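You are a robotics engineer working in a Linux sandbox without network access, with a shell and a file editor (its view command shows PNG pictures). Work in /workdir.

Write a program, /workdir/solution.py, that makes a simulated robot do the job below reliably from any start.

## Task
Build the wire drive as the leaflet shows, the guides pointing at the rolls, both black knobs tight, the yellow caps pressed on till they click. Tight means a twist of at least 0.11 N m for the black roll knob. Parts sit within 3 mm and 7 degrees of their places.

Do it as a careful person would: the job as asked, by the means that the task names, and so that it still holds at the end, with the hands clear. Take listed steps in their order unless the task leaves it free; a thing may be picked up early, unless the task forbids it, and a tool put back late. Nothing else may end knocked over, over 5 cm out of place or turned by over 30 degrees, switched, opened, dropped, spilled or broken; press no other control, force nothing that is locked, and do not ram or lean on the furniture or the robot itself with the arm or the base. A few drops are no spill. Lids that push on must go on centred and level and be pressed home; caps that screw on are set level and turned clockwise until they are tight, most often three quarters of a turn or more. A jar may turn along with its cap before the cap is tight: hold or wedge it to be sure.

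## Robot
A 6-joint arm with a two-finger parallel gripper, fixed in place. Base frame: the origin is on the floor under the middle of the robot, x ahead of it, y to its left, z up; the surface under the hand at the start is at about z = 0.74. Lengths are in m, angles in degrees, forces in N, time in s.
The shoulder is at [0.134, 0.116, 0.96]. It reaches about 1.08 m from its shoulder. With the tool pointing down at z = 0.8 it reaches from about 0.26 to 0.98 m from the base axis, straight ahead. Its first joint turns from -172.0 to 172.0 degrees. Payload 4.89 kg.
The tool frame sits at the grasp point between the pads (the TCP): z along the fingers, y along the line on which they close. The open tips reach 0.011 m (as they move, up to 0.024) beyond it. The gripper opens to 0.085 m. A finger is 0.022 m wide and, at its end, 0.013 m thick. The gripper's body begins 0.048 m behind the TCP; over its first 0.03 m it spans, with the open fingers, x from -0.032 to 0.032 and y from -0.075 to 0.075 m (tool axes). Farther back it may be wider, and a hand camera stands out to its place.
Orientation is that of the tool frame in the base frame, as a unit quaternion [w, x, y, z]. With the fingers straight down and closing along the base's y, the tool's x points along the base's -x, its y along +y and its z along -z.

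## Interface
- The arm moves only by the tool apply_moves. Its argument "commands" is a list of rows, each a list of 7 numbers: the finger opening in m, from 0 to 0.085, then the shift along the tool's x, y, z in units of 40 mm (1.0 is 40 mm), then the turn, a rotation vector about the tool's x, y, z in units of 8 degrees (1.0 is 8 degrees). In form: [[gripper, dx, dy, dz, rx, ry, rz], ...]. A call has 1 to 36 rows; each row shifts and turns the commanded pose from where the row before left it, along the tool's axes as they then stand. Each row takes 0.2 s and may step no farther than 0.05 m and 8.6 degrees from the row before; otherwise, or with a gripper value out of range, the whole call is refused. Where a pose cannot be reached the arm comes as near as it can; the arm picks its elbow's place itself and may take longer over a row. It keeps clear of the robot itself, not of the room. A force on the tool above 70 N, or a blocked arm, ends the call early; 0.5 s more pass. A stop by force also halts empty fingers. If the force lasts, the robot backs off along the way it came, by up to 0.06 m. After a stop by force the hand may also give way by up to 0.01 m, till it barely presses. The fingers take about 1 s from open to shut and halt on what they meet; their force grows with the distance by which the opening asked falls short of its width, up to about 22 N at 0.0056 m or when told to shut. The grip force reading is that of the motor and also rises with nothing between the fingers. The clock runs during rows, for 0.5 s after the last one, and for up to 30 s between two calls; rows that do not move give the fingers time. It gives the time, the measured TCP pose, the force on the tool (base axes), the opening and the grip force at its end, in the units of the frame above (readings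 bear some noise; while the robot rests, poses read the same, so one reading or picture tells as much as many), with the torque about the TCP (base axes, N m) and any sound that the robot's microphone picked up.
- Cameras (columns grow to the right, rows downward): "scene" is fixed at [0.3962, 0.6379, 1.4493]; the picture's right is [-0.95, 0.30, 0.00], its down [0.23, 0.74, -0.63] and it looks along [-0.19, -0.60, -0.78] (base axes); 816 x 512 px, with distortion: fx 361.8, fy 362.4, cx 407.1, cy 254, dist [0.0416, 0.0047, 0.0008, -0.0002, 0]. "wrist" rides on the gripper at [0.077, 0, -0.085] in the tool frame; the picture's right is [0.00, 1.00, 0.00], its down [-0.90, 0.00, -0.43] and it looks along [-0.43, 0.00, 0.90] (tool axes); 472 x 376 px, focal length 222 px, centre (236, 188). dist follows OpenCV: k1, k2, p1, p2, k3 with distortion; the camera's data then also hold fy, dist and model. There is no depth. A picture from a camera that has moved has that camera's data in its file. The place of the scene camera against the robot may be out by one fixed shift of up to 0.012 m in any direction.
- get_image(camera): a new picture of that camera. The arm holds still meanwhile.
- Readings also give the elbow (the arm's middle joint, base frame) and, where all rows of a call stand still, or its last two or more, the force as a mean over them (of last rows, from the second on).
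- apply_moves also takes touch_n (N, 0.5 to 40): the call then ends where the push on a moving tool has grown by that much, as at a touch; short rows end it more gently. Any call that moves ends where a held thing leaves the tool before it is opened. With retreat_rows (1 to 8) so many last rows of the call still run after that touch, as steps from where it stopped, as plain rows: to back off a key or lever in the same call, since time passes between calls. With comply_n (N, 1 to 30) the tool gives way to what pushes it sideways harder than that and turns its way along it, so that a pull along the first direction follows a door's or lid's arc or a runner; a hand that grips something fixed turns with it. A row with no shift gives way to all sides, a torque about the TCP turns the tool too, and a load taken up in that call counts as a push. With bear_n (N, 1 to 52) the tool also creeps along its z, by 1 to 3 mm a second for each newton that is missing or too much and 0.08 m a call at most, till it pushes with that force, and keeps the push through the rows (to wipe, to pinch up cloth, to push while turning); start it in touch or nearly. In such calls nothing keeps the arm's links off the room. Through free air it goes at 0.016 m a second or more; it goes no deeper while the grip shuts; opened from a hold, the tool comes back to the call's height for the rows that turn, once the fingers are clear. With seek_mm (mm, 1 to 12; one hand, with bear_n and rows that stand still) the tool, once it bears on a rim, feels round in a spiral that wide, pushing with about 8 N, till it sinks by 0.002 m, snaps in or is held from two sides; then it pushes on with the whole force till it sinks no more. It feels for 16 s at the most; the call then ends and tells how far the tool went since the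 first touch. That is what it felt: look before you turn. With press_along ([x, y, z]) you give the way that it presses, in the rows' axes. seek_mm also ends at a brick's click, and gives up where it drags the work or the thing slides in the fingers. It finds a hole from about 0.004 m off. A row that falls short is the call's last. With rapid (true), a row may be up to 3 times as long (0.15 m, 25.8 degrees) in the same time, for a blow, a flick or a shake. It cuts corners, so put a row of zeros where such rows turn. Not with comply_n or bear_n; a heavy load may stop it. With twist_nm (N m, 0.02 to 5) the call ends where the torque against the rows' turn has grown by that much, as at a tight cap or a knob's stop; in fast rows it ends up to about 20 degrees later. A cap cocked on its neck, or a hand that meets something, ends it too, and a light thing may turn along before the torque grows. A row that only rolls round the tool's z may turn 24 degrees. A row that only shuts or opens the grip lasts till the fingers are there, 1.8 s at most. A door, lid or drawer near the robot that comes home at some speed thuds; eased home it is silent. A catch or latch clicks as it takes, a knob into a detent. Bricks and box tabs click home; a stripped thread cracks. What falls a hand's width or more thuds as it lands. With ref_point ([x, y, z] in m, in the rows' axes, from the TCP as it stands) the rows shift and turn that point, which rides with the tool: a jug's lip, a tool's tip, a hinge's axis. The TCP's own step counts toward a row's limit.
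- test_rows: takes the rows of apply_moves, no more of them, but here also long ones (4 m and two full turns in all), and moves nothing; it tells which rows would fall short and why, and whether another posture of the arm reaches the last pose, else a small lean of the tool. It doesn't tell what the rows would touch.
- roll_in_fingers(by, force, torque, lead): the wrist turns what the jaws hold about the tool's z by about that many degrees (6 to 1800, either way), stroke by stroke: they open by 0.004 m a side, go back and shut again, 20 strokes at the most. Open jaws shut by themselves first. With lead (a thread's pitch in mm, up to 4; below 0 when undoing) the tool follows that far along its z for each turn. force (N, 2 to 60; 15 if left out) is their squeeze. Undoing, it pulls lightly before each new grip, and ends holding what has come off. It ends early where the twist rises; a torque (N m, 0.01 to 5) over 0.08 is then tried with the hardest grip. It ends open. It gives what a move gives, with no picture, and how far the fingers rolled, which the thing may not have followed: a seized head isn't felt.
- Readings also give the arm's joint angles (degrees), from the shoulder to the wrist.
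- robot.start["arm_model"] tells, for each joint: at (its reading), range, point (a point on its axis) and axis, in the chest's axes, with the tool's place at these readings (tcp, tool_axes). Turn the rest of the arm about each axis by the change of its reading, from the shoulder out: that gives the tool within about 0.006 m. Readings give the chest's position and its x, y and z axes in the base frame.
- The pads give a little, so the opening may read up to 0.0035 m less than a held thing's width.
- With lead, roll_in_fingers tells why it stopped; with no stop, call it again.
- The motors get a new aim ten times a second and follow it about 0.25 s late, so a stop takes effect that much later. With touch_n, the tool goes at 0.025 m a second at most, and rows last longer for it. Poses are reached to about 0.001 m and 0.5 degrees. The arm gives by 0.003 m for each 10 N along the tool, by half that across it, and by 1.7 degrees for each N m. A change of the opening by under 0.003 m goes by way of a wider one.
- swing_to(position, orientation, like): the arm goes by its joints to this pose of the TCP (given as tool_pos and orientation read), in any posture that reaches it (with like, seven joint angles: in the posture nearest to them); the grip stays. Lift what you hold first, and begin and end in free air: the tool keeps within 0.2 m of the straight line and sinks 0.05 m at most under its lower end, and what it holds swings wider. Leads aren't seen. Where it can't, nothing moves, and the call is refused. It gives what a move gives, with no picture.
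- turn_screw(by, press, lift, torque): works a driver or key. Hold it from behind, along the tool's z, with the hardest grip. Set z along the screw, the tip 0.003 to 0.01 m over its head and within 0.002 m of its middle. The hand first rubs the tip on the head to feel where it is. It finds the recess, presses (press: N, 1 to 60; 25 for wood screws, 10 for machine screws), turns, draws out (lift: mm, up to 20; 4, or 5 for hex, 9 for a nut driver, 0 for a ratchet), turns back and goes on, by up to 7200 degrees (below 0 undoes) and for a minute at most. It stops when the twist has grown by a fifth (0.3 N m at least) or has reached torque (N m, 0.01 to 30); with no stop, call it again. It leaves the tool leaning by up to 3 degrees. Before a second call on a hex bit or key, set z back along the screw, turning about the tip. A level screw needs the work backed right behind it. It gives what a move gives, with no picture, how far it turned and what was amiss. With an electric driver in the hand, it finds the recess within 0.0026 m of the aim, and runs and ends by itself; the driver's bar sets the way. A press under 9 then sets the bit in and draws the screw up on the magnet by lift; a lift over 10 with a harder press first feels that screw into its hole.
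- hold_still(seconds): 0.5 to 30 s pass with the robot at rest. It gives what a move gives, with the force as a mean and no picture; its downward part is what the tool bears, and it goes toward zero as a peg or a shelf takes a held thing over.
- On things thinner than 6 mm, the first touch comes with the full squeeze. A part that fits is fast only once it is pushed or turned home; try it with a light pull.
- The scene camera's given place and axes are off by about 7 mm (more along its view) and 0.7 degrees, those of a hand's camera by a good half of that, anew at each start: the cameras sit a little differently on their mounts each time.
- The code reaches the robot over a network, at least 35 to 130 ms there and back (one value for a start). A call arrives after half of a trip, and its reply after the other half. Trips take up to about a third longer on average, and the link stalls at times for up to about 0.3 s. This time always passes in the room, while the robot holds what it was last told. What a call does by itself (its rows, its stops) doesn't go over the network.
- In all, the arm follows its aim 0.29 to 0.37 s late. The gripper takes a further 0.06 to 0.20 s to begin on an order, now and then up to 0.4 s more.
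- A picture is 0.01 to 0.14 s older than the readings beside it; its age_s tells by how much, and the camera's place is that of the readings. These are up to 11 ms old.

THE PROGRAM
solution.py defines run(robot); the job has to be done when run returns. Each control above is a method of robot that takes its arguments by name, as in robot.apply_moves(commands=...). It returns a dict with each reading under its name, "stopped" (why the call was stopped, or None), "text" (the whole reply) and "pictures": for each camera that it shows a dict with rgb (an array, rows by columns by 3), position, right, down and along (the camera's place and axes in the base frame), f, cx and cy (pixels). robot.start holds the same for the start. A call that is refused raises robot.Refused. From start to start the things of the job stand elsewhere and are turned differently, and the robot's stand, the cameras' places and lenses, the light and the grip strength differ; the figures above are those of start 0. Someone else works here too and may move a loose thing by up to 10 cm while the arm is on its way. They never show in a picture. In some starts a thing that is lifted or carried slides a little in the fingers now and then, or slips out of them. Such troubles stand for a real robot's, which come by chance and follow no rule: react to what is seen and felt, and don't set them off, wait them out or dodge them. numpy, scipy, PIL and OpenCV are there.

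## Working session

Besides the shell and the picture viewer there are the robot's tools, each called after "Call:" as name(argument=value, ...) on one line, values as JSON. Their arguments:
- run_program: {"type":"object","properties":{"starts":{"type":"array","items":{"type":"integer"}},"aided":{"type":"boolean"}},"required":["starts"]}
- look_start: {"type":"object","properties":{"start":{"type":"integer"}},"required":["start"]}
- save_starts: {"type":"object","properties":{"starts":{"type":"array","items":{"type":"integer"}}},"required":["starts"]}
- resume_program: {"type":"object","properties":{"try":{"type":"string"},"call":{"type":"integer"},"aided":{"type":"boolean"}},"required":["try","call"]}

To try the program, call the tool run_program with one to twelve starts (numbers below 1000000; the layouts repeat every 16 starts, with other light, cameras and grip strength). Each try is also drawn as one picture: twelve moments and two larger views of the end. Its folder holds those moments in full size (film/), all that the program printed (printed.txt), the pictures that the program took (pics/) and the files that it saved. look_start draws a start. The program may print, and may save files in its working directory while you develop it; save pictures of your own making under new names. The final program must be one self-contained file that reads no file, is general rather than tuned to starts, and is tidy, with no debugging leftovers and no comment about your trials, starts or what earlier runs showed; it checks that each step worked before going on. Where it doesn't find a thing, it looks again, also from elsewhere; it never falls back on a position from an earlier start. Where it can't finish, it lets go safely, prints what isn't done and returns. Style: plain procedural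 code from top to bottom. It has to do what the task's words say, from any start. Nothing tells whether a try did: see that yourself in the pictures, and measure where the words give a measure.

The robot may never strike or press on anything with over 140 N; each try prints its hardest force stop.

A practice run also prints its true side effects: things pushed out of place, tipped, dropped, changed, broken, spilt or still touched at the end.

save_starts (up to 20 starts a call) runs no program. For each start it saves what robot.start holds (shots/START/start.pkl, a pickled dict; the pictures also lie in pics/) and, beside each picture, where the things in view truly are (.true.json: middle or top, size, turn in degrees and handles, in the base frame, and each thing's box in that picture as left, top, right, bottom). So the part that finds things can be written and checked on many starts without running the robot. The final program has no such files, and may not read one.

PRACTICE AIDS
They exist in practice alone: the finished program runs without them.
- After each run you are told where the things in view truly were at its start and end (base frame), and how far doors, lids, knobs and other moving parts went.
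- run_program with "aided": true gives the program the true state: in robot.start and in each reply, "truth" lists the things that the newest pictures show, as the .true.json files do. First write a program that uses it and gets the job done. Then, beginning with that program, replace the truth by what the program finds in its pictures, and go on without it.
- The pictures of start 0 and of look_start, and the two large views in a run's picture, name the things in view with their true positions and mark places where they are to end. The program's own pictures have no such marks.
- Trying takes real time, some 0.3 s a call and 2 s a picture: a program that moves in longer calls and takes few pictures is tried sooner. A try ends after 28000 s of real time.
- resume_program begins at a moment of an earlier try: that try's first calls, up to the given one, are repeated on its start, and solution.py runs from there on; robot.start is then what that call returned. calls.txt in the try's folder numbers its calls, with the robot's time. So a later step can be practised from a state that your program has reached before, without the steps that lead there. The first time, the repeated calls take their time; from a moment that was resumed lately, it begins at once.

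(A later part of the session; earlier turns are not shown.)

```bash
cd /workdir; ls; ls src dev hooks runs; wc -l src/*
```

```text
__pycache__
dev
hooks
pics
runs
shots
solution.py
src
start0
v
dev:
ba0.py
base.py
build.sh
data.py
dbg.py
drive0.pkl
drive1.pkl
drive2.pkl
eng.py
fitdrive.py
fitdrive2.py
fitdrive3.py
fitparts.py
fitparts2.py
geo.py
gmm.py
lay.py
leaf.py
lib.py
odd.py
ov.py
prof.py
shape.py
sheet.py
stat.py
t1.py
t10.py
t11.py
t12.py
t2.py
t3.py
t4.py
t5.py
t6.py
t7.py
t8.py
t9.py

hooks:
h1.py
h2.py
h3.py
h4.py
h5.py
h6.py
log.py
truth.py

runs:
002_start1
003_start0
004_start0
005_start5
006_start5
007_start16
007_start21
008_start16
008_start5
009_start0
009_start4
009_start8
010_start0
011_start0
012_start0
013_start17
013_start18
013_start19
013_start22
013_start23
013_start25
013_start26
013_start27
013_start28
013_start29
013_start30
013_start31
014_start0
015_start32
015_start33
015_start34
015_start36
015_start37
015_start41
015_start43
015_start46
016_start0

src:
00_head.py
10_shapes.py
20_arm.py
30_see.py
40_drive.py
50_parts.py
60_plan.py
70_pick.py
80_fit.py
   64 src/00_head.py
  116 src/10_shapes.py
  118 src/20_arm.py
  165 src/30_see.py
   94 src/40_drive.py
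  228 src/50_parts.py
  170 src/60_plan.py
  178 src/70_pick.py
  162 src/80_fit.py
 1295 total
```

```bash
cd /workdir; cat src/00_head.py src/10_shapes.py src/20_arm.py
```

```text
"""Builds the four-roll wire drive in the order of its leaflet.

The wrist camera finds the drive and is calibrated on it. Each part is then found on the bench, gripped, measured
in the fingers, felt into its seat and checked. Shapes are given in mm, all else is in m, radians and N.
The drive's frame lies on its plate, midway between the roll studs: x to the torch, y away from the robot, z up.
"""
from contextlib import suppress
from functools import cache
from itertools import product
from types import SimpleNamespace

import cv2
import numpy as np
from numpy.linalg import inv, norm
from scipy.spatial import ConvexHull
from scipy.spatial.transform import Rotation

DEG = np.pi / 180
UP = np.array([0.0, 0.0, 1.0])


# ---------------------------------------------------------------- poses

def pose(rotation, position):
    frame = np.eye(4)
    frame[:3, :3], frame[:3, 3] = rotation, position
    return frame


def nudge(x=0.0, y=0.0, z=0.0, rx=0.0, ry=0.0, rz=0.0):
    """A shift and a rotation vector as a pose."""
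    return pose(cv2.Rodrigues(np.array([rx, ry, rz], float))[0], [x, y, z])


def carry(frame, points):
    return np.asarray(points) @ frame[:3, :3].T + frame[:3, 3]


def apart(a, b):
    """The distance between two poses, seen from above."""
    return norm(a[:2, 3] - b[:2, 3])


def wrap(angle):
    return (angle + np.pi) % (2 * np.pi) - np.pi


def yaw_of(frame):
    return np.arctan2(frame[1, 0], frame[0, 0])


def tool_pose(position, heading, tilt=0.0):
    """Fingers down, leaning by tilt toward the heading and closing across it; the camera rides behind them."""
    return nudge(*position, rz=heading) @ nudge(ry=np.pi - tilt)


def heading_of(tool):
    return np.arctan2(-tool[0, 1], tool[1, 1])


def tilt_of(tool):
    return np.arctan2(-tool[2, 0], -tool[2, 2])


# ---------------------------------------------------------------- shapes, each made of convex solids

def prism(outline, z0, z1):
    return np.array([[x, y, z] for z in (z0, z1) for x, y in outline], float)


def box(x0, x1, y0, y1, z0, z1):
    return prism([(x0, y0), (x1, y0), (x1, y1), (x0, y1)], z0, z1)


def post(x, y, *rings):
    """An upright solid of revolution through rings of (height, radius)."""
    turns = np.arange(32) * np.pi / 16
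    return np.array([[x + r * np.cos(a), y + r * np.sin(a), z] for z, r in rings for a in turns])


def bore(x, y, z, radius):
    """The mouth of a hole, as a thin disc."""
    return post(x, y, (z - 0.3, radius), (z + 0.02, radius))


def rod(*rings):
    """A solid of revolution about x."""
    return post(0, 0, *rings)[:, [2, 0, 1]]


def cradle(start, end, floor, top):
    """A U-shaped rest along x."""
    wall = prism([(10.3, 0), (5.4, 0), (5.4, top - 3), (7, top), (10.3, top)], start, end)[:, [2, 0, 1]]
    return [box(start, end, -10.2, 10.2, 0, floor), wall, wall * [1, -1, 1]]


def make_shape(*pieces):
    """Edges and face planes of pieces of (material, corners)."""
    ends, normals, planes = [], [], []
    solids = [corners / 1000 for _, corners in pieces]
    for solid in solids:
        hull = ConvexHull(solid)
        for a, (face, neighbours) in enumerate(zip(hull.simplices, hull.neighbors)):
            for k, b in enumerate(neighbours):
                if a < b and hull.equations[a, :3] @ hull.equations[b, :3] < 0.9999:
                    ends.append(solid[np.delete(face, k)])
                    normals.append(hull.equations[[a, b], :3])
        planes.append(np.unique(hull.equations.round(6), axis=0))
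    normals = np.array(normals)
    corners = np.vstack(solids)
    return SimpleNamespace(materials=[material for material, _ in pieces], solids=solids, planes=planes,
                           corners=corners, splits=np.cumsum([len(solid) for solid in solids])[:-1],
                           middle=(corners.min(0) + corners.max(0)) / 2, middles=[solid.mean(0) for solid in solids],
                           ends=np.array(ends), normals=normals, sharp=(normals[:, 0] * normals[:, 1]).sum(1) < 0.8)


def drive_shape():
    middle = [box(-110.4, 110.4, -47.8, 115, -7, 0), post(0, -21.2, (0, 3.85), (20.3, 3.85), (21.3, 2.9)),
              box(-11.2, 11.2, 26.1, 28.8, 0, 6.6), box(-5.2, 5.2, 8.2, 10.9, 0, 6.6)]
    half = [box(4.4, 89.5, 48.3, 75.3, 0, 9.7), box(8.5, 11.2, 15.4, 26.1, 0, 6.6),
            post(32, 0, (0, 4.8), (21.9, 4.8)), post(32, 0, (21.9, 2.7), (29.6, 2.7), (30.3, 2)),
            post(16, 64.2, (9.7, 3.9), (33.9, 3.9), (34.8, 3))]
    half += [solid + [0, 18.5, 0] for solid in cradle(76.2, 95.9, 10.5, 18.5)]
    half += [solid[:, [1, 0, 2]] + [70, 0, 0] for solid in cradle(84.7, 107.5, 12.6, 21.2)]
    return make_shape(*[("steel", solid) for solid in middle + half + [solid * [-1, 1, 1] for solid in half]])


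def guide_shape(material):
    return make_shape((material, rod((-28, 6.8), (-12.4, 6.8))), (material, rod((-12.4, 4.6), (8.4, 4.6))),
                      (material, rod((8.4, 6.8), (17, 6.8), (28, 1.9))))


def arm_shape(material, side):
    tab = [(7.9, -12.9), (30.1, -12.9), (21, -36.6), (11.2, -36.6), (7.9, -30)]
    pieces = [(material, post(0, 0, (0, 9.7), (15.5, 9.7))), ("steel", post(16, -29.7, (0.4, 14.2), (12, 14.2))),
              (material, box(7.9, 71.6, -12.9, 1.6, 0, 15.5)), (material, prism(tab, 13, 15.5)),
              ("hole", bore(0, 0, 15.5, 4.3)), ("steel", post(16, -29.7, (15.5, 4.3), (18, 4.3)))]
    return make_shape(*[(name, solid * [side, 1, 1]) for name, solid in pieces])


DRIVE = drive_shape()
DRIVE_HEIGHT = 0.072  # of its plate over the bench
STAND = make_shape(("blue", box(-76, 76, -61, 114, -72, -62)), ("steel", box(-54, 54, -42, 100, -62, -7)),
                   ("black", rod((-149, 26.5), (-54, 26.5)) + [0, 18, -38]))
SHAPES = {
    "block": make_shape(("brass", box(-8, 8, -6.9, 6.9, 0, 29)), ("black", post(0, 0, (29, 3.8), (31.8, 3.8)))),
    "pinion": make_shape(("brass", post(0, 0, (0, 14), (10, 14))), ("brass", post(0, 0, (10, 8), (20.4, 8))),
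                         ("hole", bore(0, 0, 20.4, 4.4))),
    "gear": make_shape(("black", post(0, 0, (0, 24.8), (9, 24.8))), ("black", post(0, 0, (9, 9), (21, 9))),
                       ("steel", bore(0, 0, 21, 8.95)), ("hole", bore(0, 0, 21.02, 5.3))),
    "roll": make_shape(("steel", post(0, 0, (0, 18.3), (11.5, 18.3))), ("hole", bore(0, 0, 11.5, 9.5))),
    "blue guide": guide_shape("blue"),
    "brass guide": guide_shape("brass"),
    "knob": make_shape(("black", post(0, 0, (0, 11.7), (8, 11.7))), ("black", post(0, 0, (8, 12.4), (17.3, 12.4)))),
    "red arm": arm_shape("red", -1),
    "green arm": arm_shape("green", 1),
    "tensioner": make_shape(("orange", rod((-28, 7.3), (-13.5, 7.3))), ("steel", rod((-13.5, 5), (10.8, 5))),
                            ("steel", rod((10.8, 7), (19.2, 7))), ("steel", rod((19.2, 3.3), (27.5, 3.3)))),
    "cap": make_shape(("yellow", post(0, 0, (0, 8), (11.5, 8)))),
    "dog hole": make_shape(("black", post(0, 0, (0, 9.5), (0.3, 9.5)))),
}


def tip_depth(opening):
    """How far the fingertips reach beyond the TCP; their links swing them outward as they shut."""
    return np.sqrt(0.0575 ** 2 - (opening / 2 - 0.0057) ** 2) - 0.033


def hand_solids(opening):
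    """The pads, links and palm of the gripper in the tool's frame."""
    y, z = 500 * opening, 1000 * tip_depth(opening)
    sides = [(11, [(y, z), (y + 8, z), (y + 8, z - 38), (y, z - 38)]),
             (14, [(y + 6, z - 17), (y + 13, z - 17), (y + 33, z - 48), (y + 30, z - 58), (y + 1, z - 46)]),
             (20, [(y + 1, z - 40), (y + 14, z - 40), (y + 14, z - 52), (20, -80), (6, -75)]),
             (14, [(y + 33, z - 48), (y + 18, z - 52), (45, -90), (70, -90), (66, -62)])]
    finger = [prism(outline, -width, width)[:, [2, 0, 1]] for width, outline in sides]
    palm = [box(-21, 21, -22, 22, -80, -62), box(-38, 38, -42, 42, -100, -76)]
    return [solid / 1000 for solid in finger + [solid * [1, -1, 1] for solid in finger] + palm]


# ---------------------------------------------------------------- moving the arm

OPEN = 0.085
SHOULDER = np.array([0.06, 0.0, 0.96])
ROLL_LIMIT = 172 * DEG


def swivel(point):
    """The first joint's angle with the wrist over this point."""
    x, y, _ = point - SHOULDER
    return np.arctan2(y, x) - np.arcsin(0.134 / max(np.hypot(x, y), 0.2))


def reachable(tool, spare=0.012):
    """Whether the arm is long enough, with some to spare, and the wrist can roll that far."""
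    wrist = tool[:3, 3] - 0.242 * tool[:3, 2]
    angle = swivel(wrist)
    side = np.array([-np.sin(angle), np.cos(angle), 0])
    link = np.cross(side, tool[:3, 2])
    link /= norm(link)
    stretch = norm(wrist + 0.1 * link - 0.134 * side - SHOULDER)
    return 0.22 < stretch < 0.817 - spare and link @ tool[:3, 0] > np.cos(ROLL_LIMIT + 0.2 * DEG)


def take_reading(job, reply):
    w, x, y, z = reply["orientation"]
    job.reply, job.clicked = reply, job.clicked or "snap" in reply["text"]
    job.at = pose(Rotation.from_quat([x, y, z, w]).as_matrix(), reply["tool_pos"] + job.bias)
    return reply


def send(job, poses, rest=0, **options):
    """Moves through poses that lie a row apart, then rests for some rows. Returns why it stopped, if it did."""
    rows = []
    for target in poses:
        step = inv(job.aim) @ target
        turn = Rotation.from_matrix(step[:3, :3]).as_rotvec()
        rows.append([job.grip, *(step[:3, 3] / 0.04).tolist(), *(turn / (8 * DEG)).tolist()])
        job.aim = target
    rows += [[job.grip, 0, 0, 0, 0, 0, 0]] * rest
    for first in range(0, len(rows), 36):
        if take_reading(job, job.robot.apply_moves(commands=rows[first:first + 36], **options))["stopped"]:
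            break
    if job.reply["stopped"] or "bear_n" in options or norm(job.at[:3, 3] - job.aim[:3, 3]) > 0.012:
        job.aim = job.at
    return job.reply["stopped"]


def path(start, end, step=0.045):
    """Poses along a straight line; the heading turns the way that the wrist's range allows."""
    a, b = start[:3, 3], end[:3, 3]
    roll_a, roll_b = wrap(heading_of(start) - swivel(a)), wrap(heading_of(end) - swivel(b))
    tilt_a, tilt_b = tilt_of(start), tilt_of(end)
    turn = abs(roll_b - roll_a + swivel(b) - swivel(a)) + abs(tilt_b - tilt_a)
    count = int(max(norm(b - a) / step, turn / (7 * DEG))) + 1
    while True:
        poses = [start]
        for s in np.arange(1, count + 1) / count:
            point = a + s * (b - a)
            heading = swivel(point) + roll_a + s * (roll_b - roll_a)
            poses.append(tool_pose(point, heading, tilt_a + s * (tilt_b - tilt_a)))
        if all(np.trace(p[:3, :3].T @ q[:3, :3]) > 1 + 2 * np.cos(8.3 * DEG) for p, q in zip(poses, poses[1:])):
            return poses[1:]
        count += 1


def move(job, *targets, step=0.045, rest=0, **options):
    poses = [job.aim]
    for target in targets:
        poses += path(poses[-1], target, step)
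    return send(job, poses[1:], rest, **options)


def settle(job, target, within=0.0006, tries=4):
    """Moves to a pose in free air and trims what the readings show to be amiss."""
    for _ in range(tries):
        if move(job, target, rest=2):
            return
        miss = inv(target) @ job.at
        turn = Rotation.from_matrix(miss[:3, :3]).as_rotvec()
        job.aim = target @ nudge(*miss[:3, 3] * 0.7, *turn * 0.5)
        if norm(job.at[:2, 3] - target[:2, 3]) < within and norm(turn) < 0.5 * DEG:
            return


def raised(tool, height):
    """The pose at no less than this height."""
    return nudge(z=max(height - tool[2, 3], 0)) @ tool


def drawn_in(tool):
    """The pose, moved toward the robot till it is within reach."""
    inward = (SHOULDER - tool[:3, 3]) * [1, 1, 0]
    for distance in np.arange(0, 0.3, 0.005):
        nearer = nudge(*inward * distance / norm(inward)) @ tool
        if reachable(nearer, 0.004):
            return nearer
    return tool


def travel(job, target, rest=2):
    """Goes up, across above everything on the bench, and down."""
    height = job.bench + 0.155
    corners = [drawn_in(raised(job.aim, height)), drawn_in(raised(target, height)), target]
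    poses = [job.aim]
    for corner in corners:
        if norm(corner - poses[-1]) > 1e-4:
            poses += [drawn_in(p) for p in path(poses[-1], corner, 0.04)]
    stopped = send(job, poses[1:], rest)
    if stopped:
        raise RuntimeError("the arm was stopped on its way: " + stopped)


def set_grip(job, opening):
    job.grip = float(np.clip(opening, 0, OPEN))
    send(job, [], rest=3)
```

```bash
cd /workdir; cat src/30_see.py src/40_drive.py
```

```text
# ---------------------------------------------------------------- pictures and shapes in them

MOUNT = nudge(0.077, 0, -0.085, ry=-25.45 * DEG) @ nudge(rz=np.pi / 2)


def camera_pose(shot):
    axes = np.column_stack([shot["right"], shot["down"], shot["along"]])
    return pose(Rotation.from_matrix(axes).as_matrix(), shot["position"])


def project(picture, frame, points):
    """The pixels of points whose frame is given in the camera's."""
    seen = carry(frame, points)
    flat = seen[:, :2] / np.maximum(seen[:, 2:], 0.005)
    return flat * (1 + picture.bulge * (flat ** 2).sum(1, keepdims=True)) * picture.focal + picture.centre


def paint(canvas, pixels, value):
    outline = cv2.convexHull(np.clip(pixels * 16, -1e6, 1e6).round().astype(np.int32))
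    cv2.fillConvexPoly(canvas, outline, value, shift=4)


def make_picture(shot):
    rgb = np.asarray(shot["rgb"], np.float32)
    return SimpleNamespace(rgb=rgb, given=camera_pose(shot), focal=shot["f"], bulge=shot.get("dist", [0])[0],
                           centre=np.array([shot["cx"], shot["cy"]]) - 0.5, covered=np.zeros(rgb.shape[:2], bool))


def wrist_picture(job, shot, opening):
    """A picture with the pose of the tool that took it and the pixels that the hand covers."""
    picture = make_picture(shot)
    picture.tool = picture.given @ inv(MOUNT)
    picture.camera = picture.given @ job.mount
    covered = np.zeros(picture.covered.shape, np.uint8)
    for solid in hand_solids(opening):
        paint(covered, project(picture, inv(MOUNT @ job.mount), solid), 1)
    margin = 5 if job.calibrated else 21
    picture.covered = cv2.dilate(covered, np.ones((margin, margin), np.uint8)) > 0
    return picture


def snap(job):
    """Takes a wrist picture. The camera's pose is the finer reading, so the tool's readings are tied to it."""
    picture = wrist_picture(job, job.robot.get_image(camera="wrist")["pictures"]["wrist"], job.reply["opening"])
    change = picture.tool[:3, 3] - job.at[:3, 3]
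    job.bias = job.bias + change
    job.at, job.aim = nudge(*change) @ job.at, nudge(*change) @ job.aim
    return picture


def view_pose(job, target, heading, distance, slant=0.0, tilt=0.0):
    """The tool's pose with the camera at this distance from the target, looking at it slant off the vertical."""
    ray = [np.sin(slant) * np.cos(heading), np.sin(slant) * np.sin(heading), -np.cos(slant)]
    tool = tool_pose(target - distance * np.array(ray), heading, tilt) @ nudge(*-MOUNT[:3, 3])
    return raised(tool, job.bench + 0.145)


def look_at(job, target, heading, distance, slant=0.0, tilt=0.0):
    """Takes a picture of the target, from farther inward and more aslant if the wanted pose is out of reach."""
    outward = np.arctan2(target[1], target[0] - SHOULDER[0])
    views = [view_pose(job, target, heading, distance, slant, tilt)]
    views += [view_pose(job, target, outward, distance, a * DEG, max(a - 10, 0) * DEG) for a in range(10, 55, 5)]
    travel(job, next((view for view in views if reachable(view)), drawn_in(views[-1])))
    return snap(job)


def in_view(picture, pixels, margin=4):
    rows, columns = picture.covered.shape
    inside = ((pixels >= margin) & (pixels < [columns - 1 - margin, rows - 1 - margin])).all(1)
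    x, y = pixels[inside].round().astype(int).T
    inside[inside] = ~picture.covered[y, x]
    return inside


def behind(shape, points, eye):
    """Which points the shape hides from the eye."""
    hidden = np.zeros(len(points), bool)
    rays = eye - points
    for planes in shape.planes:
        gap = points @ planes[:, :3].T + planes[:, 3] + 5e-5
        rate = rays @ planes[:, :3].T
        crossing = -gap / np.where(np.abs(rate) < 1e-12, 1e-12, rate)
        hidden |= np.where(rate >= 0, crossing, 1).min(1) > np.maximum(np.where(rate < 0, crossing, 0).max(1), 0)
    return hidden


def outline(picture, shape, frame):
    """Points on the shape's visible edges, with their pixels and the edges' normals in the picture."""
    eye = inv(frame)[:3, 3]
    facing = np.einsum("ijk,ik->ij", shape.normals, eye - shape.ends[:, 0]) > 0
    ends = shape.ends[(facing[:, 0] != facing[:, 1]) | (shape.sharp & facing[:, 0])]
    lengths = norm(ends[:, 1] - ends[:, 0], axis=1)
    marks = np.cumsum(lengths)
    spots = np.arange(0, marks[-1], max(marks[-1] / 1500, norm(eye) / picture.focal))
    edge = np.searchsorted(marks, spots)
    along = (ends[edge, 1] - ends[edge, 0]) / lengths[edge, None]
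    points = ends[edge, 0] + along * (marks[edge] - spots)[:, None]
    pixels = project(picture, frame, points)
    tangents = (project(picture, frame, points + 1e-5 * along) - pixels) * norm(eye) / picture.focal / 1e-5
    keep = in_view(picture, pixels) & (norm(tangents, axis=1) > 0.3)
    keep[keep] = ~behind(shape, points[keep], eye)
    normals = tangents[keep, ::-1] * [1, -1]
    return points[keep], pixels[keep], normals / norm(normals, axis=1, keepdims=True)


def sample(image, pixels):
    return cv2.remap(image, pixels.astype(np.float32), None, cv2.INTER_CUBIC, borderMode=cv2.BORDER_REPLICATE)


def best_shift(picture, pixels, normals, reach):
    """The shift in the picture that lays an outline on the most contrast."""
    steps = np.arange(-reach, reach + 1)
    shifts = np.stack(np.meshgrid(steps, steps), -1).reshape(-1, 2)
    few = slice(None, None, len(pixels) // 400 + 1)
    spots, across = pixels[few, None] + shifts, 0.8 * normals[few, None]
    contrast = norm(sample(picture.rgb, spots + across) - sample(picture.rgb, spots - across), axis=2)
    return shifts[(contrast / (contrast + 30)).mean(0).argmax()]


def nearest_edges(picture, pixels, normals, spread):
    """For each pixel, the offset along its normal to the likeliest edge, and how clear that edge is (0 to 1)."""
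    steps = np.arange(-np.ceil(2.5 * spread) - 1, np.ceil(2.5 * spread) + 1.1, 0.5)
    lines = pixels[:, None] + steps[:, None] * normals[:, None]
    aside = 0.8 * normals[:, None, ::-1] * [1, -1]
    profile = (sample(picture.rgb, lines - aside) + sample(picture.rgb, lines) + sample(picture.rgb, lines + aside)) / 3
    slope = norm(profile[:, 2:] - profile[:, :-2], axis=2)
    left, middle, right = slope[:, :-2], slope[:, 1:-1], slope[:, 2:]
    peaks = (middle > left) & (middle >= right) & (middle > 4)
    offsets = steps[2:-2] + 0.25 * peaks * (left - right) / np.minimum(left - 2 * middle + right, -1e-6)
    clarity = peaks * middle / (middle + 25)
    best = np.arange(len(pixels)), (clarity * np.exp(-0.3 * (offsets / spread) ** 2)).argmax(1)
    return offsets[best], clarity[best]


def fit_edges(shape, pictures, frame_in, spreads, reach=0, first=None):
    """Finds the numbers x, each about as small as its spread, for which frame_in(picture, x) lays the shape's
    edges on those of the pictures. Returns them and the support, the share of the outline that is found."""
    spreads = np.array(spreads, float)
    x = np.zeros(len(spreads)) if first is None else np.array(first, float)
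    support = 0.0
    for spread in (2, 1.5, 1, 0.7, 0.6, 0.5):
        slopes, gaps, clarities = [], [], []
        for picture in pictures:
            points, pixels, normals = outline(picture, shape, frame_in(picture, x))
            if len(points) < 10:
                continue
            shift = best_shift(picture, pixels, normals, reach) if reach else np.zeros(2)
            offsets, clarity = nearest_edges(picture, pixels + shift, normals, spread)
            moved = [project(picture, frame_in(picture, x + 1e-6 * unit), points) for unit in np.eye(len(x))]
            slopes.append(((np.array(moved) - pixels) * normals).sum(2).T * spreads / 1e-6)
            gaps.append(offsets + normals @ shift)
            clarities.append(clarity)
        if not slopes:
            return x, 0.0
        slopes, gaps, clarity = np.vstack(slopes), np.concatenate(gaps), np.concatenate(clarities)
        misses = np.zeros(len(gaps)) if reach else gaps
        for _ in range(6):
            weighted = slopes.T * clarity / (1 + 1.7 * (misses / spread) ** 2) ** 2
            change = np.linalg.solve(weighted @ slopes + np.eye(len(x)), weighted @ gaps - x / spreads)
            misses = gaps - slopes @ change
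        x, reach = x + change * spreads, 0
        support = np.mean(clarity * (np.abs(misses) < 0.7))
    return x, support


# ---------------------------------------------------------------- finding the drive

PLATE_MIDDLE = np.array([0, 0.0336, 0])


def plate_guesses(picture, height, middle, span, cell):
    """Poses of the drive where the picture shows a grey rectangle of its plate's size amid wood, best first."""
    steps = np.arange(-span, span, cell)
    grid = np.stack(np.meshgrid(middle[0] + steps, middle[1] + steps, [height]), -1)[:, :, 0]
    frame = inv(picture.given)
    pixels = project(picture, frame, grid.reshape(-1, 3))
    seen = (in_view(picture, pixels, 1) & (carry(frame, grid.reshape(-1, 3))[:, 2] > 0.05)).reshape(grid.shape[:2])
    rgb = np.maximum(sample(picture.rgb, np.clip(pixels, -9, 9999).reshape(*grid.shape[:2], 2)), 0) + 8
    warmth = np.clip(np.log(rgb[..., 0] / rgb[..., 2]), -0.1, 0.45)
    layers = np.dstack([seen, seen * warmth, seen * warmth ** 2, seen * np.log(rgb[..., 1])]).astype(np.float32)
    x, y = np.meshgrid(*2 * [np.arange(-round(0.17 / cell), round(0.17 / cell) + 1) * cell])
    scores, yaws = [], np.arange(0, 180, 4) * DEG
    for yaw in yaws:
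        outside = np.maximum(np.abs(x * np.cos(yaw) + y * np.sin(yaw)) - 0.110,
                             np.abs(y * np.cos(yaw) - x * np.sin(yaw)) - 0.081)
        means = []
        for zone in (outside < 0, (outside < 0) & (outside > -0.015), (outside > 0) & (outside < 0.015)):
            sums = cv2.filter2D(layers, -1, np.float32(zone / zone.sum()), borderType=cv2.BORDER_CONSTANT)
            means.append(np.moveaxis(sums / np.maximum(sums[..., :1], 0.6), 2, 0))
        plate, rim, around = means
        unevenness = np.sqrt(np.maximum(plate[2] - plate[1] ** 2, 0))
        odd_brightness = np.maximum(np.abs(plate[3] - around[3] + 0.25) - 0.35, 0)
        score = around[1] - rim[1] - unevenness - odd_brightness
        scores.append(np.where(np.minimum(plate[0], around[0]) > 0.999, score, -1))
    scores = np.array(scores) - (np.abs(norm(grid[..., :2], axis=2) - 0.68) > 0.33)
    guesses = []
    while len(guesses) < 3 and scores.max() > 0.03:
        k, row, column = np.unravel_index(scores.argmax(), scores.shape)
        centre = grid[row, column]
        yaw = yaws[k] + np.pi * (centre[1] * np.cos(yaws[k]) < centre[0] * np.sin(yaws[k]))
        guesses.append(nudge(*centre, rz=yaw) @ nudge(*-PLATE_MIDDLE))
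        scores[:, norm(grid - centre, axis=2) < 0.15] = -1
    return guesses


def measure_drive(job, guess):
    """Fits the drive's pose and the camera's mounting together, to views from several sides."""
    centre = carry(guess, PLATE_MIDDLE)
    picture = look_at(job, centre, yaw_of(guess) + np.pi / 2, 0.3, 8 * DEG)
    guesses = plate_guesses(picture, centre[2], centre, 0.3, 0.003)
    if not guesses:
        return False
    drive, pictures, x = guesses[0], [picture], None

    def frame_in(picture, x):
        return inv(picture.given @ nudge(*x[4:])) @ drive @ nudge(*x[:3], rz=x[3])

    spreads = [0.01, 0.01, 0.005, 0.05, 0.003, 0.003, 0.006, 0.008, 0.008, 0.008]
    x, support = fit_edges(DRIVE, pictures, frame_in, spreads, reach=8)
    x, support = fit_edges(DRIVE, pictures, frame_in, spreads, first=x)
    if support < 0.25:
        return False
    for turn, distance, slant, tilt in [(0, 0.18, 38, 24), (90, 0.18, 15, 0), (90, 0.18, 38, 24), (0, 0.17, -4, -22),
                                        (-90, 0.18, 15, 0), (-90, 0.18, 38, 24)]:
        heading = yaw_of(drive) + (90 + turn) * DEG
        pictures.append(look_at(job, carry(drive, [0, 0.025, 0]), heading, distance, slant * DEG, tilt * DEG))
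        x, support = fit_edges(DRIVE, pictures, frame_in, spreads, reach=9, first=x)
    x, support = fit_edges(DRIVE, pictures, frame_in, spreads, first=x)
    if support < 0.25:
        return False
    job.drive, job.mount, job.calibrated = drive @ nudge(*x[:3], rz=x[3]), nudge(*x[4:]), True
    job.bench = job.drive[2, 3] - DRIVE_HEIGHT
    return True


def find_drive(job):
    """Tries what the scene camera suggests, then searches round the robot with the wrist camera."""
    height = job.bench + DRIVE_HEIGHT
    scene = make_picture(job.robot.start["pictures"]["scene"])
    if any(measure_drive(job, guess) for guess in plate_guesses(scene, height, [0, 0], 1.15, 0.006)):
        return
    first = np.arctan2(*job.robot.start["tool_pos"][1::-1])
    for turn in (0, 35, -35, 70, -70, 105, -105):
        azimuth = np.clip(first + turn * DEG, -130 * DEG, 140 * DEG)
        centre = np.array([0.68 * np.cos(azimuth), 0.68 * np.sin(azimuth), height])
        picture = look_at(job, centre, azimuth, 0.42, 15 * DEG)
        if any(measure_drive(job, guess) for guess in plate_guesses(picture, height, centre, 0.6, 0.005)):
            return
    raise RuntimeError("the drive was not found")


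def start_job(robot):
    job = SimpleNamespace(robot=robot, bias=np.zeros(3), grip=OPEN, mount=np.eye(4), calibrated=False, bench=0.74,
                          loose=[], fitted=[], held=None, lost=set(), misses=[], failed=[], clicked=False)
    take_reading(job, robot.start)
    job.aim = job.at
    return job
```

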